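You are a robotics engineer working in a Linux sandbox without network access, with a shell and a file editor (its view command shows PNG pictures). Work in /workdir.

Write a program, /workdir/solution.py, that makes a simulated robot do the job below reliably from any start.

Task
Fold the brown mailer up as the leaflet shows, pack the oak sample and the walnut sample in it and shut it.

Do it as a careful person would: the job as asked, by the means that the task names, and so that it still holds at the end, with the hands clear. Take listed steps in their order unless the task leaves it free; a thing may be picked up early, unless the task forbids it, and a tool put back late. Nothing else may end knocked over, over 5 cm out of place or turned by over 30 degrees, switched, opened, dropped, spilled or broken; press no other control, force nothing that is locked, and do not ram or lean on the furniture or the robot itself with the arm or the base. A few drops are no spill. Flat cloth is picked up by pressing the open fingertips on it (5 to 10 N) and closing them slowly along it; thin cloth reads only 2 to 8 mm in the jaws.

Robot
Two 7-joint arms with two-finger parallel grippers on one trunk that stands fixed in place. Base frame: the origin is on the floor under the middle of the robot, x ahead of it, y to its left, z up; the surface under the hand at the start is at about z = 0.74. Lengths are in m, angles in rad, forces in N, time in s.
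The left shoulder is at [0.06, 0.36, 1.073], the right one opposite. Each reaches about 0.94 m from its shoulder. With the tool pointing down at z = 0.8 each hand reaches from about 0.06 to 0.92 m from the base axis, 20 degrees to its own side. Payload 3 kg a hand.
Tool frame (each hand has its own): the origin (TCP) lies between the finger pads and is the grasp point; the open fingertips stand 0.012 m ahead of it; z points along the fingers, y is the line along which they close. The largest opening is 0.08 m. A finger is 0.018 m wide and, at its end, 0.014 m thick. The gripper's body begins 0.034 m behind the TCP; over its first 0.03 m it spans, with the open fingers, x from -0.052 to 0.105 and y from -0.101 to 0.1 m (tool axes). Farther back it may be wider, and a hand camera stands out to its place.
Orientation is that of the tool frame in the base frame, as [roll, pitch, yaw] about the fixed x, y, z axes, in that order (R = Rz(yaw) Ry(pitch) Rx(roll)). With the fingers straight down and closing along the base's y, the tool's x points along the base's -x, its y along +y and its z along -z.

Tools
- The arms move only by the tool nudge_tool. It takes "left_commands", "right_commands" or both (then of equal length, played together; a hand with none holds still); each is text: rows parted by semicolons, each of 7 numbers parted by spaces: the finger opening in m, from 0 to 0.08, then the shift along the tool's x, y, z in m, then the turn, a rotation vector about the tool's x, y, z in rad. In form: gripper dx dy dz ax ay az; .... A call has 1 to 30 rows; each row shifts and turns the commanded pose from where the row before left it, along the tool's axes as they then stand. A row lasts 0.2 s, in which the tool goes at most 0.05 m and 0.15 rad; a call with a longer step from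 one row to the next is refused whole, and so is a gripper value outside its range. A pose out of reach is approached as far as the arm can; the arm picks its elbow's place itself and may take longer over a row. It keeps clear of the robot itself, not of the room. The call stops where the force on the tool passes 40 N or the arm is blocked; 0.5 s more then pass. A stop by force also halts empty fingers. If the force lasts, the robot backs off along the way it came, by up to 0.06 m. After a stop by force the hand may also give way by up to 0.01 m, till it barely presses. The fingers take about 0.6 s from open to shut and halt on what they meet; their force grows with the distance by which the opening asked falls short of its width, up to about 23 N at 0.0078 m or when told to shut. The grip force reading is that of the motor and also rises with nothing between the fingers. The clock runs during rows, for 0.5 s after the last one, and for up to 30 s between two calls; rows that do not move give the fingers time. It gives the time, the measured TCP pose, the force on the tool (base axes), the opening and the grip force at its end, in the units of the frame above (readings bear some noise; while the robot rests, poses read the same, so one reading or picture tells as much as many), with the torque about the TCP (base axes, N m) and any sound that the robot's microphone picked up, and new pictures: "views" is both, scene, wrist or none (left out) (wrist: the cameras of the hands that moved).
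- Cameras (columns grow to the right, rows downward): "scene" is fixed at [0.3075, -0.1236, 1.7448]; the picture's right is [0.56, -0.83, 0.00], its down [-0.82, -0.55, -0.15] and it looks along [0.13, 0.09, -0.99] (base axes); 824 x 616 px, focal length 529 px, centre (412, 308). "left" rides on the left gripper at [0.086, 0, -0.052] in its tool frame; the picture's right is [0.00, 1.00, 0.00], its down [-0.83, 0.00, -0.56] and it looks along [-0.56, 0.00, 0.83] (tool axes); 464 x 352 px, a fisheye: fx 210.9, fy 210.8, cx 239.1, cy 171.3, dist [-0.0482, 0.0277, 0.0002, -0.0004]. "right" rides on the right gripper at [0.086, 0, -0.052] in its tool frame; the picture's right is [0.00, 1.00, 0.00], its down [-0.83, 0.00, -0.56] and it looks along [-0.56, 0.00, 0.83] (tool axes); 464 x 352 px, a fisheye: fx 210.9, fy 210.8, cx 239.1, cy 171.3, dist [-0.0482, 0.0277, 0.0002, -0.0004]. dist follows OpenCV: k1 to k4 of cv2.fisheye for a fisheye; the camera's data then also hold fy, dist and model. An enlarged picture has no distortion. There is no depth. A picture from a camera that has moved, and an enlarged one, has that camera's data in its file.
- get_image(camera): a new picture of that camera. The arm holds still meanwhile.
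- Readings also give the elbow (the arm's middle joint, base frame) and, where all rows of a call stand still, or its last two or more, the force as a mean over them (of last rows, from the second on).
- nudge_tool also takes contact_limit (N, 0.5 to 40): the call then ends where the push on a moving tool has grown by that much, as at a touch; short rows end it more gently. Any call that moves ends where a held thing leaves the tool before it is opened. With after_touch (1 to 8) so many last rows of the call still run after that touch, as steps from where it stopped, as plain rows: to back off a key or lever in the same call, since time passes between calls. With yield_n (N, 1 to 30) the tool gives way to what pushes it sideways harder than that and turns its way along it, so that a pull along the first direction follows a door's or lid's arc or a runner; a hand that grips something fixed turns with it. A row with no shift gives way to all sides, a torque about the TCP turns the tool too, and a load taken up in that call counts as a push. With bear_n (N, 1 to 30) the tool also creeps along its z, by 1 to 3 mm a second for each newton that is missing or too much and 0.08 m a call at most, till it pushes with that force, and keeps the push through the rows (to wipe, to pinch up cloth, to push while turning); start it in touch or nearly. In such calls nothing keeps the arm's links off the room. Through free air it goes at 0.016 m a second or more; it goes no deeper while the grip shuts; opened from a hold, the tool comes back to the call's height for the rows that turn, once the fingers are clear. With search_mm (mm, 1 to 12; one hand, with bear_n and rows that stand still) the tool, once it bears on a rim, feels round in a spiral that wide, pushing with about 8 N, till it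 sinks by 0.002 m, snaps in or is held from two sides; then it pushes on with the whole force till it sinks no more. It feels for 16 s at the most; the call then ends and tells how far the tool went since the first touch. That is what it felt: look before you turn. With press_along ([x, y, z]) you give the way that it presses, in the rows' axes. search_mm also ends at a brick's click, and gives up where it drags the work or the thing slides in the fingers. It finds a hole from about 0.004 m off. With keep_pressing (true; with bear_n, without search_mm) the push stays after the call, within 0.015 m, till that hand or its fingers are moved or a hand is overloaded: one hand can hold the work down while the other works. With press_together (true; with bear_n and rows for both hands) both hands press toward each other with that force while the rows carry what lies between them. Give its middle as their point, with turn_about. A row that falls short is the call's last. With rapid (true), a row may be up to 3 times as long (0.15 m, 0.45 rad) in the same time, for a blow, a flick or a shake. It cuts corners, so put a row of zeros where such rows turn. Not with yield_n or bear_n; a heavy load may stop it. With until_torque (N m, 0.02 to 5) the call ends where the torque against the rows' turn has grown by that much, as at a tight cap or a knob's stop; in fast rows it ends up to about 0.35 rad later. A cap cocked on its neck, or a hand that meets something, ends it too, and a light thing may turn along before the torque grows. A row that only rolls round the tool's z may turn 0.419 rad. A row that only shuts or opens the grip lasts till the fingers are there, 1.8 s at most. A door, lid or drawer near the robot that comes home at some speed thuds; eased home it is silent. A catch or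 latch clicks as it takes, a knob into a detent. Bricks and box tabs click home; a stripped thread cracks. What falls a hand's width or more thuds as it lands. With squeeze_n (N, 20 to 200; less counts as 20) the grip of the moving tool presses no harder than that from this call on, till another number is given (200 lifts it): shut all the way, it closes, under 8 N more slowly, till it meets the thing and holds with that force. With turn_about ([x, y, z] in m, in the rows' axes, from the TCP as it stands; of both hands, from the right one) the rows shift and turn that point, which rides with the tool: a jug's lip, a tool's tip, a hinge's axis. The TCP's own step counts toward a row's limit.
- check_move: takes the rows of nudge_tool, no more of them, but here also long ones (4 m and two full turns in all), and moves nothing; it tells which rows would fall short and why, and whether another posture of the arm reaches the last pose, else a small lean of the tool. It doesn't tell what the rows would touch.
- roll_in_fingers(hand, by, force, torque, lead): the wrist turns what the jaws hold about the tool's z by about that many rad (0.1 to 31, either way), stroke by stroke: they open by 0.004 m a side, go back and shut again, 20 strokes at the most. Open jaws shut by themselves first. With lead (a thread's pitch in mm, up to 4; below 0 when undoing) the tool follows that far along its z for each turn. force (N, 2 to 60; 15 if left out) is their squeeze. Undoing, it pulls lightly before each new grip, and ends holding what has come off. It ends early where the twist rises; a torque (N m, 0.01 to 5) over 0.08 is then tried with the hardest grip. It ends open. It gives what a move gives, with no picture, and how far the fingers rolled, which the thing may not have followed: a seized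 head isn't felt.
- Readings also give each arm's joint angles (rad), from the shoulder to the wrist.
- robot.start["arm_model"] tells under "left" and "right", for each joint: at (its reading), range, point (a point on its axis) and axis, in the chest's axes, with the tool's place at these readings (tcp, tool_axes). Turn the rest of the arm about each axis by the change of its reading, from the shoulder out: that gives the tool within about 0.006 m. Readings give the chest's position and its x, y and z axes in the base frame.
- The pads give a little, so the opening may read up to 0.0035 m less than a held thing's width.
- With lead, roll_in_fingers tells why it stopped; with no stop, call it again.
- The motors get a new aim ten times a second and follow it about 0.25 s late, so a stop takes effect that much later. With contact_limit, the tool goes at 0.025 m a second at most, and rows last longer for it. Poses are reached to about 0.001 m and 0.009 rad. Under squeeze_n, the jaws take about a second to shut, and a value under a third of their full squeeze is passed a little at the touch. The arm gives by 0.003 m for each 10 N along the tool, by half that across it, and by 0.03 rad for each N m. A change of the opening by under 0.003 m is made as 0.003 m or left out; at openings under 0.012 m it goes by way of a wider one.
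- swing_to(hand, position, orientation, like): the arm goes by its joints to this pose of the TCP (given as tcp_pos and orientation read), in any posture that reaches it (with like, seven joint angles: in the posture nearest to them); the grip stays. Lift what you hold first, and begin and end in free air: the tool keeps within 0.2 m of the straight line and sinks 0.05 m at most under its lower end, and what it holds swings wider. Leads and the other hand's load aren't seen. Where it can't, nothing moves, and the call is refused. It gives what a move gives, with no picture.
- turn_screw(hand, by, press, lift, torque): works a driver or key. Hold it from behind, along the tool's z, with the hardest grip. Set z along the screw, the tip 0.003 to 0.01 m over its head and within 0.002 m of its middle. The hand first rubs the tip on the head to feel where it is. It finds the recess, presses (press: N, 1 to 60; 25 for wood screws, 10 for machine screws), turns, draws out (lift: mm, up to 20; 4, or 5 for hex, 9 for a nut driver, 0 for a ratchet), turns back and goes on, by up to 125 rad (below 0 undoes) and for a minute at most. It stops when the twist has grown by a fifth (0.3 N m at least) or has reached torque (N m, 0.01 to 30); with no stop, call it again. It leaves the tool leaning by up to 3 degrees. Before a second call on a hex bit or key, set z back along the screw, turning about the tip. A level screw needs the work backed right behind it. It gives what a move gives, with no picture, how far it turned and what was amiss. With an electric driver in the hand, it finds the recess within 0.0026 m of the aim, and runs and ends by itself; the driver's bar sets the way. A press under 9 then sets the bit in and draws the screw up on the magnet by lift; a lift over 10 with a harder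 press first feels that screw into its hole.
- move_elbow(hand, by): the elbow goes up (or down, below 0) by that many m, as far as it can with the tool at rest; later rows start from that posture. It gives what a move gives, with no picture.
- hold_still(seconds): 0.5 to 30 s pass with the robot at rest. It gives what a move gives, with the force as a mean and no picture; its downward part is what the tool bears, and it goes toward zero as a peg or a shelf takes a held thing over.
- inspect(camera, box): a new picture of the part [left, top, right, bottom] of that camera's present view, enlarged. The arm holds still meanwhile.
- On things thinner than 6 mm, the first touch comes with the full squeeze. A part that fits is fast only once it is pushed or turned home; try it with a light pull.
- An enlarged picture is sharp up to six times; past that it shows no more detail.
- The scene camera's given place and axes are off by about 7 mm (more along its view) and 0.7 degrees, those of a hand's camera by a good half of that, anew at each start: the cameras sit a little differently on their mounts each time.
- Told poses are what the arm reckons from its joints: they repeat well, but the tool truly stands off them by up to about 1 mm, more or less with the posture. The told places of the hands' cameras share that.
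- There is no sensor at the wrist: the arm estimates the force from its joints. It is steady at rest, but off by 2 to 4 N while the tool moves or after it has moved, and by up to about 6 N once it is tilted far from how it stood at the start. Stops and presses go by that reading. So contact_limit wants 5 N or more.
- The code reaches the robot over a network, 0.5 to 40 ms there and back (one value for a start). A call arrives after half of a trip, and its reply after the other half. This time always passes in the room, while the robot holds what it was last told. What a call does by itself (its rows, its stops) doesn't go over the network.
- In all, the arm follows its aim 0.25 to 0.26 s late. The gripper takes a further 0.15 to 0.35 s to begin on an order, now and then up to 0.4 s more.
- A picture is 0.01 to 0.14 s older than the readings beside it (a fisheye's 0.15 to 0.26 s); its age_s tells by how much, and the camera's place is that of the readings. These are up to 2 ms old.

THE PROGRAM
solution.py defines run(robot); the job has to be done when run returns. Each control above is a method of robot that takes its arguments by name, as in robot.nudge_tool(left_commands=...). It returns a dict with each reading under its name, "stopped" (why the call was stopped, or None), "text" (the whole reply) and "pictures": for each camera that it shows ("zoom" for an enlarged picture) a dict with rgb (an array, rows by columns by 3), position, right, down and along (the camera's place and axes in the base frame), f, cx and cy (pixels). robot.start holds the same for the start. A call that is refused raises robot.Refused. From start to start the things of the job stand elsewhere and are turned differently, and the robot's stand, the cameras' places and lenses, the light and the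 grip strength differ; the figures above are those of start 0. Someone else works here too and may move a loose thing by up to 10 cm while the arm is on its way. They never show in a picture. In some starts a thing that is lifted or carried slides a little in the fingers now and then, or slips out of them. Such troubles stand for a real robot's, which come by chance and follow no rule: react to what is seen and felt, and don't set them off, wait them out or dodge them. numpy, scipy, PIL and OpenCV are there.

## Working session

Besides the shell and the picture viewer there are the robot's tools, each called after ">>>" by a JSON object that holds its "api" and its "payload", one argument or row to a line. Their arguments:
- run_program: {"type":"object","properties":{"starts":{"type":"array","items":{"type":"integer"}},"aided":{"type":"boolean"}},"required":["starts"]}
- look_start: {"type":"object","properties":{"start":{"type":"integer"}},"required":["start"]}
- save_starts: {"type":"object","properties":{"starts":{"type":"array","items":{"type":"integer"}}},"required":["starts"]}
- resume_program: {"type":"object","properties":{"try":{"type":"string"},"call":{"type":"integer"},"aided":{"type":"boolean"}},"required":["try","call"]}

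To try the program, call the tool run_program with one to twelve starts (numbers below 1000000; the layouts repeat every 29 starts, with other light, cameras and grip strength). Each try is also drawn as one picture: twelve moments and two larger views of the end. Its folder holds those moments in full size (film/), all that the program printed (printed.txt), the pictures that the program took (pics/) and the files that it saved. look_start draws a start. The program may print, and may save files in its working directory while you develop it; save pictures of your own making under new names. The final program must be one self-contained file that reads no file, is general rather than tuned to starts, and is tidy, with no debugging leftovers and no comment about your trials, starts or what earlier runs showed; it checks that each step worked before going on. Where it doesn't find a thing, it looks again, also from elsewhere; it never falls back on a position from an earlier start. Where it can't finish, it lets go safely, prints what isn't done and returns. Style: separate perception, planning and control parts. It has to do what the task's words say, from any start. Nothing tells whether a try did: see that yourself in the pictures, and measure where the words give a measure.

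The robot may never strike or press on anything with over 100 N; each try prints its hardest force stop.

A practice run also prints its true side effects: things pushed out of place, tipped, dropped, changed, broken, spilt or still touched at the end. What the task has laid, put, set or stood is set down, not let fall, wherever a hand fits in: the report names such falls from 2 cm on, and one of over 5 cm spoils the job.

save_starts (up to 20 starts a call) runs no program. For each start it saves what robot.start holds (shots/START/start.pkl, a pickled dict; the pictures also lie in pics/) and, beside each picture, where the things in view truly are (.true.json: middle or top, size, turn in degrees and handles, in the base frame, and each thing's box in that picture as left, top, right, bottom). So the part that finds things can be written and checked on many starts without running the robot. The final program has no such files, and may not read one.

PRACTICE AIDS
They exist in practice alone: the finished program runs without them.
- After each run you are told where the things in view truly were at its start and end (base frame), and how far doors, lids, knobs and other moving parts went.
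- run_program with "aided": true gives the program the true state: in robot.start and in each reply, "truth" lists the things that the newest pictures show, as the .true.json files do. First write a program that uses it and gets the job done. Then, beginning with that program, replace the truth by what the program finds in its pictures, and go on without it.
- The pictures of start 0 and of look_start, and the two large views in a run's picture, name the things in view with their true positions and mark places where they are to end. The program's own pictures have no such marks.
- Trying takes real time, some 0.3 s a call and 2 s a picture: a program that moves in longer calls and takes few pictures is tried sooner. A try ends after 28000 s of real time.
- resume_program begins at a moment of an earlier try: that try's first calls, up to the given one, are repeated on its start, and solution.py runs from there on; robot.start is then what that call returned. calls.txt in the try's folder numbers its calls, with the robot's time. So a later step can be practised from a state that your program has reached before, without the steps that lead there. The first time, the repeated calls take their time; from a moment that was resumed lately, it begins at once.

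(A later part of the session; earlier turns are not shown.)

```bash
cd /workdir; cat dev/lib.py; cat dev/geo.py
```

```text
import numpy as np, cv2
from scipy.spatial.transform import Rotation as Rot
np.set_printoptions(precision=4,suppress=True,linewidth=200)
def V(*a): return np.array(a,float)
def unit(v):
    v=np.asarray(v,float); return v/np.linalg.norm(v)
def rot(axis,deg): return Rot.from_rotvec(unit(axis)*np.radians(deg)).as_matrix()
X,Y,Z=np.eye(3)
def frame(z,x):
    z=unit(z); x=unit(np.asarray(x,float)-z*np.dot(x,z)); return np.c_[x,np.cross(z,x),z]
HANDS=('left','right')
class Rig:
    def __init__(s,robot):
        s.strict=True; s.robot=robot; s.r=robot.start; s.p={}; s.R={}; s.g={}
        for h in HANDS:
            s.sync(h); s.g[h]=float(np.clip(s.r[h+'_gripper_width'],0,.08))
            if s.g[h]<.004: s.g[h]=0.
    def meas(s,h):
        return np.array(s.r[h+'_tcp_pos'],float),Rot.from_euler('xyz',s.r[h+'_orientation']).as_matrix()
    def sync(s,h): s.p[h],s.R[h]=s.meas(h)
    def force(s,h): return np.array(s.r[h+'_force'])
    def rows(s,ways,step=.04,turn=.13):
        """ways: hand-> list of (p,R,g); None keeps"""
        n=max(len(w) for w in ways.values()); out={h:[] for h in ways}
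        cur={h:(s.p[h],s.R[h],s.g[h]) for h in ways}
        for i in range(n):
            nxt={}; k=1
            for h,w in ways.items():
                t=w[i] if i<len(w) and w[i] is not None else (None,None,None)
                t=tuple(t)+(None,)*(3-len(t))
                nxt[h]=tuple(c if a is None else a for a,c in zip(t,cur[h]))
                k=max(k,np.linalg.norm(nxt[h][0]-cur[h][0])/step,Rot.from_matrix(cur[h][1].T@nxt[h][1]).magnitude()/turn)
            k=int(np.ceil(k-1e-9))
            for h in ways:
                p0,R0,g0=cur[h]; p1,R1,g1=nxt[h]; w=Rot.from_matrix(R0.T@R1).as_rotvec()
                for j in range(1,k+1):
                    out[h].append((p0+(p1-p0)*j/k,R0@Rot.from_rotvec(w*j/k).as_matrix(),g1))
            cur=nxt
        return out
    def text(s,h,poses):
        p,R=s.p[h],s.R[h]; t=[]
        for q,Q,g in poses:
            t.append(' '.join('%.6f'%a for a in [g,*(R.T@(q-p)),*Rot.from_matrix(R.T@Q).as_rotvec()])); p,R=q,Q
        return ';'.join(t)
    def go(s,step=.04,turn=.13,**kw):
        ways={h:kw.pop(h) for h in HANDS if h in kw}
        rows=s.rows(ways,step,turn); n=len(next(iter(rows.values())))
        views=kw.pop('views',None); i=-30
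        while i+30<n:
            i+=30
            a={h+'_commands':s.text(h,rows[h][i:i+30]) for h in rows}
            if views and i+30>=n: a['views']=views
            s.r=s.robot.nudge_tool(**a,**kw)
            if s.r['stopped'] and 'left the tool' in s.r['stopped']:
                k=int(s.r['stopped'].split('row')[1].split()[0]); print('left the tool, row',k)
                for h in HANDS: s.sync(h)
                i+=k-1-30; continue
            for h in rows: s.p[h],s.R[h],s.g[h]=rows[h][i:i+30][-1]
            notes=[l for l in s.r['text'].split('\n') if not l.startswith(('time','left_','right_','chest','left joints','right joints','truth','stops so','heard'))]
            if notes and not s.r['stopped']: print('NOTE',notes)
            if any('out of reach' in l for l in notes): raise SystemExit
            for h in rows:
                if np.linalg.norm(s.meas(h)[0]+s.force(h)/-2800-s.p[h])>.008 and not s.r['stopped'] and not kw: print('SHORT',h,(s.meas(h)[0]-s.p[h])*1e3)
            if s.r['stopped']:
                print('STOP',s.r['stopped'][:110])
                for h in HANDS: s.sync(h)
                if s.strict and 'contact_limit' not in kw and 'left the tool' not in s.r['stopped']: s.show('at stop'); print(angles(s.r)); raise SystemExit
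                return s.r['stopped']
            if 'bear_n' in kw or 'yield_n' in kw:
                for h in rows: s.sync(h)
    def show(s,tag='',hands=HANDS):
        t='%-10s t=%.1f'%(tag,s.r['time'])
        for h in hands:
            p,R=s.meas(h)
            t+=' | %s z%.4f err(mm)%s a%.3f F%s w%.4f'%(h[0],p[2],np.round((p-s.p[h])*1e3,1),Rot.from_matrix(R.T@s.R[h]).magnitude(),s.force(h),s.r[h+'_gripper_width'])
        print(t)
def things(r):
    t=r.get('truth',[])
    if isinstance(t,dict): t=t.get('things',t)
    return {a['name']:a for a in t}
def angles(r):
    sh=lambda k:''.join(w[0] for w in k.split()[2:]) if k!='brown mailer lid' else 'lid'
    T=things(r); m=T.get('brown mailer')
    return ' '.join('%s=%.0f'%(sh(k),a['now']) for k,a in sorted(T.items()) if 'now' in a and 'mailer' in k)+(' @%s %s tilt %s'%(m['centre'],m['yaw'],m['tilt']) if m else '')
class Box:
    """blank frame in mm; poses given by the fingertip face centre"""
    def __init__(s,c,yaw,z=.7403):
        s.o=V(c[0],c[1],z); s.R=rot(Z,yaw); s.yaw=yaw
    def pt(s,*p): return s.o+s.R@(np.array(p,float).ravel()*1e-3)
    def pose(s,tip,R,g=None):
        R=s.R@R; return (s.pt(*tip)-R[:,2]*.012,R,None if g is None else g*1e-3)
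    def loc(s,p): return s.R.T@(np.asarray(p)-s.o)*1e3
def box_from_truth(r):
    T=things(r); c=np.array(T['brown mailer']['centre']); yaw=T['brown mailer']['yaw']
    return Box(c,yaw)
def sd(a): return np.sin(np.radians(a))
def cd(a): return np.cos(np.radians(a))
def ang(r):
    sh=lambda k:''.join(w[0] for w in k.split()[2:]) if k!='brown mailer lid' else 'lid'
    return {sh(k):a['now'] for k,a in things(r).items() if 'now' in a and 'mailer' in k}
def check(g,**ways):
    return g.robot.check_move(**{h+'_commands':g.text(h,[(w[0],w[1],0.) for w in ws]) for h,ws in ways.items()})
def lean(deg,az,cam):
    """tool whose body leans by deg toward azimuth az (deg); cam: azimuth of the camera side when upright"""
    d=V(cd(az),sd(az),0); return rot(np.cross(Z,d),deg)@frame(-Z,V(cd(cam),sd(cam),0))
PIV={'front wall':(0,-56.5),'back wall':(0,56.5),'left outer wall':(-93.3,0),'right outer wall':(93.3,0)}
FLAT={'lid':(0,117.5),'tuck flap':(0,227.1),'left wall top':(-154.3,0),'right wall top':(154.3,0),'left inner wall':(-161.1,0),'right inner wall':(161.1,0),
 'left back ear':(-89.8,87.8),'right back ear':(89.8,87.8),'left front ear':(-89.8,-87.8),'right front ear':(89.8,-87.8),'left lid wing':(-82,170.8),'right lid wing':(82,170.8)}
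def true_box(r):
    T=things(r); m=T['brown mailer']; a=[(0,0)]; b=[m['centre'][:2]]
    for k,p in {**PIV,**FLAT}.items():
        t=T.get('brown mailer '+k)
        if t and (k in PIV or t['pivot'][2]<.7425): a.append(p); b.append(t['pivot'][:2])
    a=np.array(a)*1e-3; b=np.array(b)
    if len(a)<3: return Box(m['centre'],m['yaw'])
    A=a-a.mean(0); Bm=b-b.mean(0)
    yaw=np.degrees(np.arctan2((A[:,0]*Bm[:,1]-A[:,1]*Bm[:,0]).sum(),(A*Bm).sum()))
    return Box(b.mean(0)-rot(Z,yaw)[:2,:2]@a.mean(0),yaw)
"""offline geometry in the blank frame, mm"""
from lib import *
from scipy.spatial import ConvexHull
def uniq(a):
    o=[]
    for v in a:
        v=v/np.linalg.norm(v)
        if not any(abs(v@w)>.999 for w in o): o.append(v)
    return np.array(o)
class Cv:
    def __init__(s,v,n=None,e=None,f=None):
        s.v=np.array(v,float)
        if n is None:
            h=ConvexHull(s.v); n=uniq(h.equations[:,:3]); e=[]; f=[]
            for i,nb in enumerate(h.neighbors):
                for j in nb:
                    if j>i and h.equations[i,:3]@h.equations[j,:3]<.999: e.append(np.cross(h.equations[i,:3],h.equations[j,:3]))
            e=uniq(e); seen=[]
            for q in h.equations:
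                if any(np.allclose(q,w,atol=1e-6) for w in seen): continue
                seen.append(q); idx=np.where(abs(s.v@q[:3]+q[3])<1e-6)[0]; c=s.v[idx].mean(0); a=unit(s.v[idx[0]]-c); b=np.cross(q[:3],a)
                f.append(idx[np.argsort(np.arctan2((s.v[idx]-c)@b,(s.v[idx]-c)@a))])
        s.n,s.e,s.f=n,e,f; s.c=s.v.mean(0); s.r=np.linalg.norm(s.v-s.c,axis=1).max()
    def at(s,R,t): return Cv(s.v@R.T+t,s.n@R.T,s.e@R.T,s.f)
def sep(a,b):
    d=np.linalg.norm(a.c-b.c)-a.r-b.r
    if d>40: return d
    x=np.cross(a.e[:,None],b.e[None]).reshape(-1,3); l=np.linalg.norm(x,axis=1); ax=np.r_[a.n,b.n,x[l>1e-3]/l[l>1e-3,None]]
    A=a.v@ax.T; B=b.v@ax.T
    return np.maximum(A.min(0)-B.max(0),B.min(0)-A.max(0)).max()
def box(x,y,z): return Cv([(a,b,c) for a in x for b in y for c in z])
def cyl(r,z,n=10): return Cv([(r*cd(a),r*sd(a),c) for a in np.arange(n)*360/n for c in z])
TIP={s:box((-9,9),(0,14*s),(-4,12)) for s in (1,-1)}
DIA={s:Cv([(x,y*s,z) for x in (-9,9) for y,z in ((0,-4),(14,-4),(10,-20),(24,-20))]) for s in (1,-1)}
ROOT={s:box((-10,10),(10*s,24*s),(-34,-20)) for s in (1,-1)}
BODY={'body':box((-21,21),(-101,101),(-100,-34)),'mid':box((-32,32),(-45,45),(-104,-75)),'cam':box((-15,15),(-22,22),(-14,14)).at(rot(Y,-34),V(90,0,-62)),
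      'strut':Cv([(x,y,z) for y in (-12,12) for x,z in ((20,-98),(20,-82),(90,-62),(95,-80))]),'bbox':box((-52,-20),(-25,25),(-79,-41)),'l7':cyl(46,(-165,-104)),'l6':cyl(60,(-260,-165))}
def hand(tip,R,g=0):
    t=np.asarray(tip,float)-R[:,2]*12; o={k:c.at(R,t) for k,c in BODY.items()}
    for s,n in ((1,'+'),(-1,'-')):
        for k,d in (('tip',TIP),('dia',DIA),('root',ROOT)): o[k+n]=d[s].at(R,t+R[:,1]*s*g/2)
    return o
def rect(u,v): return [(a,b) for a in u for b in v]
EAR=[(90.5,114.5),(116.3,112.7),(141.6,98.3),(141.6,63),(138,58.7),(90.5,58.5)]
WING=[(82.5,119),(89.7,120.7),(96,123),(106.8,130.6),(116,140),(133,165.4),(133,201.3),(82.6,220)]
TUCK=[(77,227.1),(77,257),(75.6,267),(71,274),(63.5,279),(55,281)]
PAN={'base':(None,None,None,rect((-93.3,93.3),(-56.5,56.5))),
 'fw':('base',(0,-56.5),-X,rect((-89.7,89.7),(-116.8,-56.5))),'bw':('base',(0,56.5),X,rect((-89.7,89.7),(117.5,56.5))),
 'lid':('bw',(0,117.5),X,rect((-82.4,82.4),(117.5,227.1))),'tf':('lid',(0,227.1),X,TUCK+[(-a,b) for a,b in TUCK])}
for n,s in (('r',1),('l',-1)):
    m=lambda P,t=1:[(a*s,b*t) for a,b in P]; ax=-Y*s
    PAN[n+'fe']=('fw',(89.8*s,0),ax,m(EAR,-1)); PAN[n+'be']=('bw',(89.8*s,0),ax,m(EAR)); PAN[n+'lw']=('lid',(82*s,0),ax,m(WING))
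    PAN[n+'ow']=('base',(93.3*s,0),ax,m(rect((94,154.3),(-57.6,57.6)))); PAN[n+'wt']=(n+'ow',(154.3*s,0),ax,m(rect((154.3,161.1),(-53.5,53.5))))
    PAN[n+'iw']=(n+'wt',(161.1*s,0),ax,m([(161.1,53.2),(161.1,-53.2),(218.8,50.3),(218.8,-50.3)]))
    for t in (1,-1): PAN[n+'tab%d'%t]=(n+'iw',(161.1*s,0),ax,m([(218.8,17.5),(218.8,41),(222,20.5),(222,38)],t))
SHAPE={k:Cv([(a,b,z) for a,b in p[3] for z in (0,3)]) for k,p in PAN.items()}
def frames(A):
    T={'base':(np.eye(3),np.zeros(3))}
    for k,(par,pv,ax,_) in PAN.items():
        if par is None: continue
        R0,t0=T[par]; R=rot(ax,A.get(k,0)); p=V(*pv,1.5); T[k]=(R0@R,R0@(p-R@p)+t0)
    return T
def panels(A): return {k:SHAPE[k].at(*T) for k,T in frames(A).items()}
def near(A,B,lim=8):
    o=[(sep(a,b),i,j) for i,a in A.items() for j,b in B.items()]
    return sorted((round(float(d),1),i,j) for d,i,j in o if d<lim)
def table(H,lim=6): return sorted((round(float(c.v[:,2].min()),1),k,'table') for k,c in H.items() if c.v[:,2].min()<lim)
def report(tag,A,*hs,lim=5):
    P=panels(A); H=[hand(*h) for h in hs]; f=lambda L:' '.join('%s/%s:%g'%(i,j,d) for d,i,j in L[:5])
    t='%s'%tag
    for i,h in enumerate(H): t+=' | h%d '%i+f(sorted(near(h,P,lim)+table(h,lim)))
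    if len(H)==2: t+=' | hh '+f(near(H[0],H[1],25)[:3])
    print(t)
def draw(A,hs,views=((90,0),(0,0),(-50,35)),size=420,scale=1.,c=(0,20,90)):
    objs=[(c_,(120,170,210)) for c_ in panels(A).values()]
    for h,col in zip(hs,((200,200,255),(255,210,190))): objs+=[(c_,col) for c_ in hand(*h).values()]
    out=[]
    for az,el in views:
        d=-V(cd(az-90)*cd(el),sd(az-90)*cd(el),sd(el)); r=unit(np.cross(d,Z)); dn=np.cross(d,r); im=np.full((size,size,3),255,np.uint8); zb=np.full((size,size),1e9)
        yy,xx=np.mgrid[:size,:size]
        for o,col in objs:
            q=(o.v-c)@np.c_[r,dn,d]; q[:,:2]=q[:,:2]*scale+size/2
            for f in o.f:
                p=q[f]; n=np.cross(p[1]-p[0],p[2]-p[0])
                if abs(n[2])<1e-6: continue
                m=np.zeros((size,size),np.uint8); cv2.fillConvexPoly(m,np.round(p[:,:2]).astype(np.int32),1); cv2.polylines(m,[np.round(p[:,:2]).astype(np.int32)],True,2)
                i=np.nonzero(m); z=np.clip(p[0,2]-(n[0]*(i[1]-p[0,0])+n[1]*(i[0]-p[0,1]))/n[2],p[:,2].min(),p[:,2].max()); ok=z<zb[i]+.3; j=(i[0][ok],i[1][ok])
                zb[j]=z[ok]; im[j]=np.where((m[j]==2)[:,None],40,np.array(col)*(.6+.4*abs(unit(n)[2])))
        if el==0: y=int(size/2+c[2]*scale); im[y]=(0,160,0)
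        out.append(im)
    return np.hstack(out)
```

```bash
cd /workdir; cat dev/plan.py
```

```text
"""hand paths in the blank frame (mm): waypoints are (fingertip centre, R, opening)"""
from lib import *
def corner(p,R,cx=0,cy=0,g=0):
    """waypoint that puts the fingertip point (cx,cy) at p"""
    return (np.asarray(p,float)-R[:,0]*cx-R[:,1]*cy,R,g)
def up(w,h): return (w[0]+Z*h,w[1],w[2])
def off(w,*d): return (w[0]+V(*d),w[1],w[2])
M=np.diag([-1.,1,1])
def mirror(w): return (M@w[0],M@w[1]@np.diag([1.,-1,1]),w[2])
def grip(w,g): return (w[0],w[1],g)
def press_at(u,v,R,g=0,z=3):
    low=min((R[:,0]*a+R[:,1]*b)[2] for a in (-9,9) for b in (-14-g/2,14+g/2))
    return (V(u,v,z-low),R,g)
def rng(a,b,step): return np.linspace(a,b,int(np.ceil(abs(b-a)/step))+1)
def chain(hinge,out,lengths,angles):
    """end of a row of panels (mid thickness), its direction and its upper normal"""
    t=np.cumsum(angles); p=hinge+sum(l*(out*cd(q)+Z*sd(q)) for l,q in zip(lengths,t))
    return p,out*cd(t[-1])+Z*sd(t[-1]),Z*cd(t[-1])-out*sd(t[-1])
def touch(p,R,inward,depth,g=0):
    """the finger's face that looks inward meets p, depth mm above the tip"""
    a=R.T@inward
    if abs(a[0])>abs(a[1]): return corner(p+R[:,2]*depth,R,9*np.sign(a[0]),0,g)
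    return corner(p+R[:,2]*depth,R,0,(14+g/2)*np.sign(a[1]),g)
# front wall
FW_HOLD=press_at(-25,15,lean(42,90,-90))
FWH=V(42,-56.5,1.5)
def fw_first(a,k):
    e,d,n=chain(FWH,-Y,[60.3],[a]); return touch(e+1.5*n-k*d,lean(10,90,0),Y,3.05)
def fw_push(a,k=5,m=0):
    R=lean(np.interp(a,(50,100,130,145),(0,33,33,26)),-90,0); e,d,n=chain(FWH,-Y,[60.3],[a])
    edge=e-k*d-1.5*n+R[:,2]*m
    face=FWH+np.interp(a,(75,130),(50,48))*d-1.5*n
    t=np.clip((a-62)/13,0,1)
    return corner(edge*(1-t)+face*t,R,0,14*np.sign(R[1,1]))
# back wall
def side_hold(s,u=180,v=0): return press_at(s*u,v,lean(22,90-90*s,90-90*s),60)
BWL=(61,109.6,53.9)
LID_HOLD=side_hold(-1,60,170)
def tf_first(a,k):
    e,d,n=chain(V(25,227.1,1.5),Y,[53.9],[a]); return touch(e+1.5*n-k*d,lean(14,-90,0),-Y,3.05)
def bw_push(a,k=0,m=10,t0=18):
    b=np.interp(a,(0,15,110,140),(0,13,13,7)); c=t0+np.interp(a,(0,15,110,140),(0,9,9,0)); u=np.interp(a,(15,70),(-40,15))
    lam=np.interp(a,(20,70),(0,25)); R=rot(Y,np.interp(a,(15,60),(0,12)))@lean(lam,90,-90)
    if a<=90:
        e,d,n=chain(V(u,56.5,1.5),Y,BWL,(a,b,c)); w=np.clip((a+b+c+lam-75)/15,0,1)
        p=e-1.5*n-k*Y+m*((1-w)*lean(lam,90,-90)[:,2]-w*d)
    else:
        s=m+np.interp(a,(90,135),(0,110))
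        e,d,n=chain(V(u,56.5,1.5),Y,(61,109.6-max(0,s-53.9),max(0,53.9-s)),(a,b,c)); p=e-1.5*n
    return corner(p,R,9,0)
# ears
def ear_dirs(a,s):
    """s: -1 front, 1 back; direction along the ear and normal of its outer face"""
    return V(cd(a),-s*sd(a),0),V(sd(a),s*cd(a),0)
def front_ear(a,back=0):
    e,m=ear_dirs(a,-1); R=lean(15,0,-90)
    return (V(89.8,-59,27)+np.interp(a,(0,90,150),(42,37,33))*e+(1.5+14*abs(m[0])+9*abs(m[1]))*m-Y*back,R,0)
def back_ear(a,back=0,g=72):
    e,m=ear_dirs(a,1); t=np.clip(a,0,90); R=rot(Z,-t)@lean(np.interp(t,(15,60),(24,12)),0,0); mt=ear_dirs(t,1)[1]
    p=V(89.8,61,31)+np.interp(a,(0,90,150),(32,35,42))*e+1.5*m+Y*back
    return (p+9*unit(R[:,0]*(1,1,0))-g/2*mt,R,g)
def wall_grip(u,a=85,z=33,tilt=0,g=0):
    """grip on the front wall; tilt leans the hand along the wall toward +u"""
    d=V(0,-cd(a),sd(a)); return (V(u,-56.5,1.5)+d*(z-1.5),rot(X,90-a)@lean(tilt,0,0),g)
# side walls
SWL=(61,6.8,57.7)
def side_push(a,b,k,m,lam,g=60,v=-2):
    """a: outer wall, b: the two creases over it; k: preload; m: how far the fingertip reaches past the wall's end"""
    e,d,n=chain(V(93.3,v,1.5),X,SWL,(a,b*.6,b*.4)); R=lean(lam,180,-90); w=np.clip((a+b-lam-75)/15,0,1)
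    p=e+np.interp(a+b,(20,60),(1.5,-1.5))*n-k*d+m*((1-w)*R[:,2]-w*d)
    return corner(p,R,0,-(14+g/2)*np.sign(R[0,1]),g)
def straddle(z,pad,g,v=-2):
    """pad: where the inner finger's pad stands"""
    return (V(pad+g/2,v,z),lean(0,0,-90),g)
def bw_push(a,k=0,m=10,t0=18,u0=-40):
    b=np.interp(a,(0,15,110,140,160),(0,13,13,6,0)); c=t0+np.interp(a,(0,15,110,140),(0,9,9,0)); u=np.interp(a,(15,70),(u0,15))
    lam=np.interp(a,(20,70,140,165),(0,25,25,12)); R=rot(Y,np.interp(a,(15,60),(0,12)))@lean(lam,90,-90)
    if a<=90:
        e,d,n=chain(V(u,56.5,1.5),Y,BWL,(a,b,c)); w=np.clip((a+b+c+lam-75)/15,0,1)
        p=e-1.5*n-k*Y+m*((1-w)*lean(lam,90,-90)[:,2]-w*d)
    else:
        r=224.5-m-np.interp(a,(90,135,160),(0,110,148))
        e,d,n=chain(V(u,56.5,1.5),Y,(min(r,61),np.clip(r-61,0,109.6),max(0,r-170.6)),(a,b,c)); p=e-1.5*n
    return corner(p,R,9,np.interp(a,(100,130),(0,14*np.sign(-R[2,1]))))
def fw_second(a,k=0,m=12,u=20):
    R=lean(np.interp(a,(25,60,140,160),(14,22,22,10)),-90,-90); e,d,n=chain(V(u,-56.5,1.5),-Y,[60.3],[a]); w=np.clip((a-50)/15,0,1)
    return corner(e-1.5*n+k*Y+m*((1-w)*R[:,2]-w*d),R,-9,0)
def lowest(p,R,way,g=0):
    """waypoint that puts the fingertip corner that stands out farthest along way level with p"""
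    c=max(((a,b) for a in (-9,9) for b in (-14-g/2,14+g/2)),key=lambda c:(R[:,0]*c[0]+R[:,1]*c[1])@way)
    return corner(p,R,*c,g)
CAM=[-65]
def fw_second(a,k=0,m=12,u=10):
    R=lean(np.interp(a,(25,60,140,160),(14,22,22,20)),-90,CAM[0]); e,d,n=chain(V(u,-56.5,1.5),-Y,[60.3],[a]); w=np.clip((a-50)/15,0,1)
    return lowest(e-1.5*n+k*Y+m*((1-w)*R[:,2]-w*d),R,Y)
def bw_hook(a,k=0,m=11,g=36,u=0):
    """the outer finger's pad lifts the tuck flap's edge"""
    b=np.interp(a,(0,12,25),(0,13,20)); c=np.interp(a,(0,5,15),(17,26,29)); R=lean(10,90,0)
    e,d,n=chain(V(u,56.5,1.5),Y,BWL,(a,b,c)); return corner(e-1.5*n-k*Y+m*R[:,2],R,0,g/2*np.sign(R[1,1]),g)
def bw_pinch(a,g=0,m=11,u=0):
    b=np.interp(a,(24,70),(20,14)); phi=np.interp(a,(24,60,110),(80,90,104)); R=lean(90-phi,90,0)
    e,d,n=chain(V(u,56.5,1.5),Y,BWL,(a,b,phi-a-b)); return (e-m*d,R,g)
def bw_push(a,k=0,m=20,u=15):
    b=np.interp(a,(50,110,140,160),(10,14,8,0)); c=np.interp(a,(50,110,140),(3,10,0))
    lam=np.interp(a,(50,70,140,165),(28,28,25,12)); R=rot(Y,12)@lean(lam,90,-90)
    r=224.5-np.interp(a,(50,90,130,160),(m,m,130,168))
    if a<=90:
        e,d,n=chain(V(u,56.5,1.5),Y,BWL,(a,b,c)); w=np.clip((a+b+c+lam-85)/15,0,1)
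        p=e-1.5*n-k*Y+m*((1-w)*lean(lam,90,-90)[:,2]-w*d)
    else:
        e,d,n=chain(V(u,56.5,1.5),Y,(min(r,61),np.clip(r-61,0,109.6),max(0,r-170.6)),(a,b,c)); p=e-1.5*n
    return corner(p,R,9,np.interp(a,(100,130),(0,14*np.sign(-R[2,1]))))
# flaps and lid
LIDH=V(0,57.5,62.5)
def lid_axes(L): return V(0,-sd(L),cd(L)),V(0,cd(L),sd(L))
def flap_push(kind,a,back=0,L=6,r=41):
    """the front finger folds the flap while the rear finger stays behind the lid"""
    d,n=lid_axes(L)
    if kind=='tuck': K=LIDH+109.6*d+40*X; e=d; side=X; t=18
    else: K=LIDH+58*d+82*X; e=X; side=d; t=20
    R=frame(-e*cd(t)-side*sd(t),side); out=r*cd(a)+1.5*sd(a); fwd=r*sd(a)-1.5*cd(a)
    pad=fwd-np.interp(a,(72,98),(14,0))-back; g=max(pad+2.5,0)
    return (K+e*(out+9*sd(t))+n*(g/2-pad),R,g)
def vee(L,a,ra=26,rb=31,u=0,gap=0):
    """the fingertips rest on the lid's top and on the tuck flap's face"""
    d,n=lid_axes(L); e,m=lid_axes(L+a); K=LIDH+109.6*d+u*X; A=K-ra*d+1.5*n; B=K+rb*e+1.5*m
    y=unit(A-B); z=np.cross(y,X); return ((A+B)/2-y*gap/2,frame(z,X),np.linalg.norm(A-B)+gap)
def carry_pose(u,v,z,g): return (V(u,v,z),lean(8,-90,-90),g)
def carry_pose(u,v,z,g): return (V(u,v,z),lean(0,-90,-90),g)
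def fork(L,a,lam,g=37,r=30,u=0):
    """the front fingertip rests on the tuck flap; lam leans the hand to the front"""
    d,n=lid_axes(L); e,m=lid_axes(L+a); R=rot(X,lam)@frame(-Z,X); y=rot(X,lam)@Y
    if L+a-lam<90: return (LIDH+109.6*d+u*X+(r+14)*e+1.5*m+y*(g/2+14),R,g)
    return (LIDH+109.6*d+u*X+r*e+1.5*m+y*g/2,R,g)
def lid_press(L,lam,g,r=30,u=0):
    """the rear fingertip's inner edge rests on the lid"""
    d,n=lid_axes(L); R=rot(X,lam)@frame(-Z,X); y=rot(X,lam)@Y
    return (LIDH+(109.6-r)*d+u*X+1.5*n-y*g/2,R,g)
def carry_pose(u,v,z,g): return (V(u,v,z),lean(4,-90,-90),g)
def front_ear(a,back=0):
    e,m=ear_dirs(a,-1); R=rot(X,np.interp(a,(0,90,140),(8,0,-6)))@lean(17,0,-90)
    r=np.interp(a,(0,90),(42,40)) if a<=90 else np.interp(a,(90,146),(22,32))
    return corner(V(89.8,-58.3-back,29)+r*e+1.5*m,R,-9 if a<=90 else 9,-14*np.sign(R[0,1]))
def back_ear(a,back=0,g=72):
    e,m=ear_dirs(a,1); t=np.clip(a,0,90); R=rot(Z,-t)@lean(np.interp(t,(15,60),(24,12)),0,0); mt=ear_dirs(t,1)[1]
    p=V(89.8,np.interp(a,(0,90),(61,58.5)),29)+np.interp(a,(0,90,150),(32,32,42))*e+1.5*m+Y*back
    return (p+9*unit(R[:,0]*(1,1,0))-g/2*mt,R,g)
def back_ear(a,back=0,g=72):
    e,m=ear_dirs(a,1); t=np.clip(a,0,90); R=rot(Z,-t)@lean(np.interp(a,(15,60,100,146),(28,16,16,21)),0,0); mt=ear_dirs(t,1)[1]
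    p=V(89.8,np.interp(a,(0,90),(61,58.5)),np.interp(a,(90,146),(31,36)))+np.interp(a,(0,90,150),(32,32,42))*e+1.5*m+Y*back
    return (p+9*unit(R[:,0]*(1,1,0))-g/2*mt,R,g)
def back_ear(a,back=0,g=72):
    e,m=ear_dirs(a,1); t=np.clip(a,0,90); R=rot(Z,-t)@lean(np.interp(a,(15,60,100,146),(28,16,16,21)),0,0); mt=ear_dirs(t,1)[1]
    p=V(89.8,np.interp(a,(0,90,110,146),(62,58.5,59,62.5)),np.interp(a,(90,146),(31,36)))+np.interp(a,(0,90,150),(32,32,42))*e+1.5*m+Y*back
    return (p+9*unit(R[:,0]*(1,1,0))-g/2*mt,R,g)
def lid_nudge(v): return (V(40,v,205),lean(0,0,-90),0)
def straddle(z,pad,g,v=-9):
    return (V(pad+g/2,v,z),lean(0,0,-90),g)
_side_push=side_push
def side_push(a,b,k,m,lam,g=60): return _side_push(a,b,k,m,lam,g,np.interp(a,(0,60),(-2,-9)))
def side_first(b,k): return _side_push(b/10,b,k,np.interp(b,(30,50),(3.05,6)),12,0)
def side_lift(a,back=0):
    b=np.interp(a,(0,15,70,91),(22,31,34,40)); w=_side_push(a,b,0,np.interp(a,(45,70,91),(12,22,19)),np.interp(a,(0,15,35,65,85),(-18,-28,-28,-10,0)),np.interp(a,(40,86),(0,60)),np.interp(a,(30,80),(-2,-9)))
    return off(w,back,0,0)
def edge_press(L,a,u=0,ahead=3):
    """the shut fingertips bear on the tuck flap's free edge, later on its face"""
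    d,n=lid_axes(L); e,m=lid_axes(L+a); R=frame(-Z,X); K=LIDH+109.6*d+u*X
    if L+a<90: return (K+53.9*e+1.5*m+Y*ahead,R,0)
    return (K+(53.9-14-ahead)*e+1.5*m-Y*14,R,0)
def tuck_pinch(L,a,g,m=14,u=0):
    d,n=lid_axes(L); e,_=lid_axes(L+a); return (LIDH+108.6*d+u*X+(53.9-m)*e,rot(X,L+a)@frame(-Z,X),g)
def wall_press(v=-30): return (V(89,v,63.5),lean(0,0,-90),0)
def ridge(L,g=46,depth=45,u=0):
    """the fold between lid and tuck flap lies between the fingers, depth mm behind their tips"""
    d,n=lid_axes(L); R=rot(X,L-25.5)@frame(-Z,X); return (LIDH+109.6*d+u*X+depth*R[:,2],R,g)
def ridge(L,g=26,depth=33,u=0):
    """the fold between lid and tuck flap lies between the fingers, depth mm behind their tips"""
    d,n=lid_axes(L); R=rot(X,L-20)@frame(-Z,X); return (LIDH+109.6*d+u*X+depth*R[:,2],R,g)
def back_stop(v=0,u=0): return corner(V(u,58+v,50),lean(40,90,90),-9,0,70)
_flap_push=flap_push
def flap_push(kind,a,back=0): return _flap_push(kind,a,back,7,np.interp(a,(110,150),(41,37)))
def back_stop(v=0): return lowest(V(-42,58+v,50),lean(58,145,-35),-Y)
U=[-36]
_fork,_lid_press,_edge_press=fork,lid_press,edge_press
def fork(*a): return off(_fork(*a),U[0],0,0)
def lid_press(*a): return off(_lid_press(*a),U[0],0,0)
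def edge_press(*a): return off(_edge_press(*a),U[0],0,0)
def back_stop(v=0): return corner(V(-18,58+v,49),lean(42,90,90),-9,0,76)
U[0]=8
def back_stop(v=0): return lowest(V(-38,58+v,50),lean(62,128,-52),-Y)
def tuck_push(L,a,r,u=-30,k=0):
    """the shut fingertips' rear edge rests on the tuck flap, r from its crease"""
    d,n=lid_axes(L); e,m=lid_axes(L+a); R=lean(np.interp(L+a,(120,180),(0,18)),-90,-90); p=LIDH+109.6*d+u*X+r*e+(1.5-k)*m
    return corner(p,R,-9) if L+a>=90 else corner(p+18*e,R,9)
def edge_press(L,a,u=-30):
    d,n=lid_axes(L); e,m=lid_axes(L+a)
    return (LIDH+109.6*d+u*X+53.9*e+1.5*m,lean(0,0,-90),0) if L+a<90 else tuck_push(L,a,44.9,u)
def lid_press(L,u=-15):
    d,n=lid_axes(L); return corner(LIDH+92*d+u*X+1.5*n,lean(0,0,-90),-9)
```

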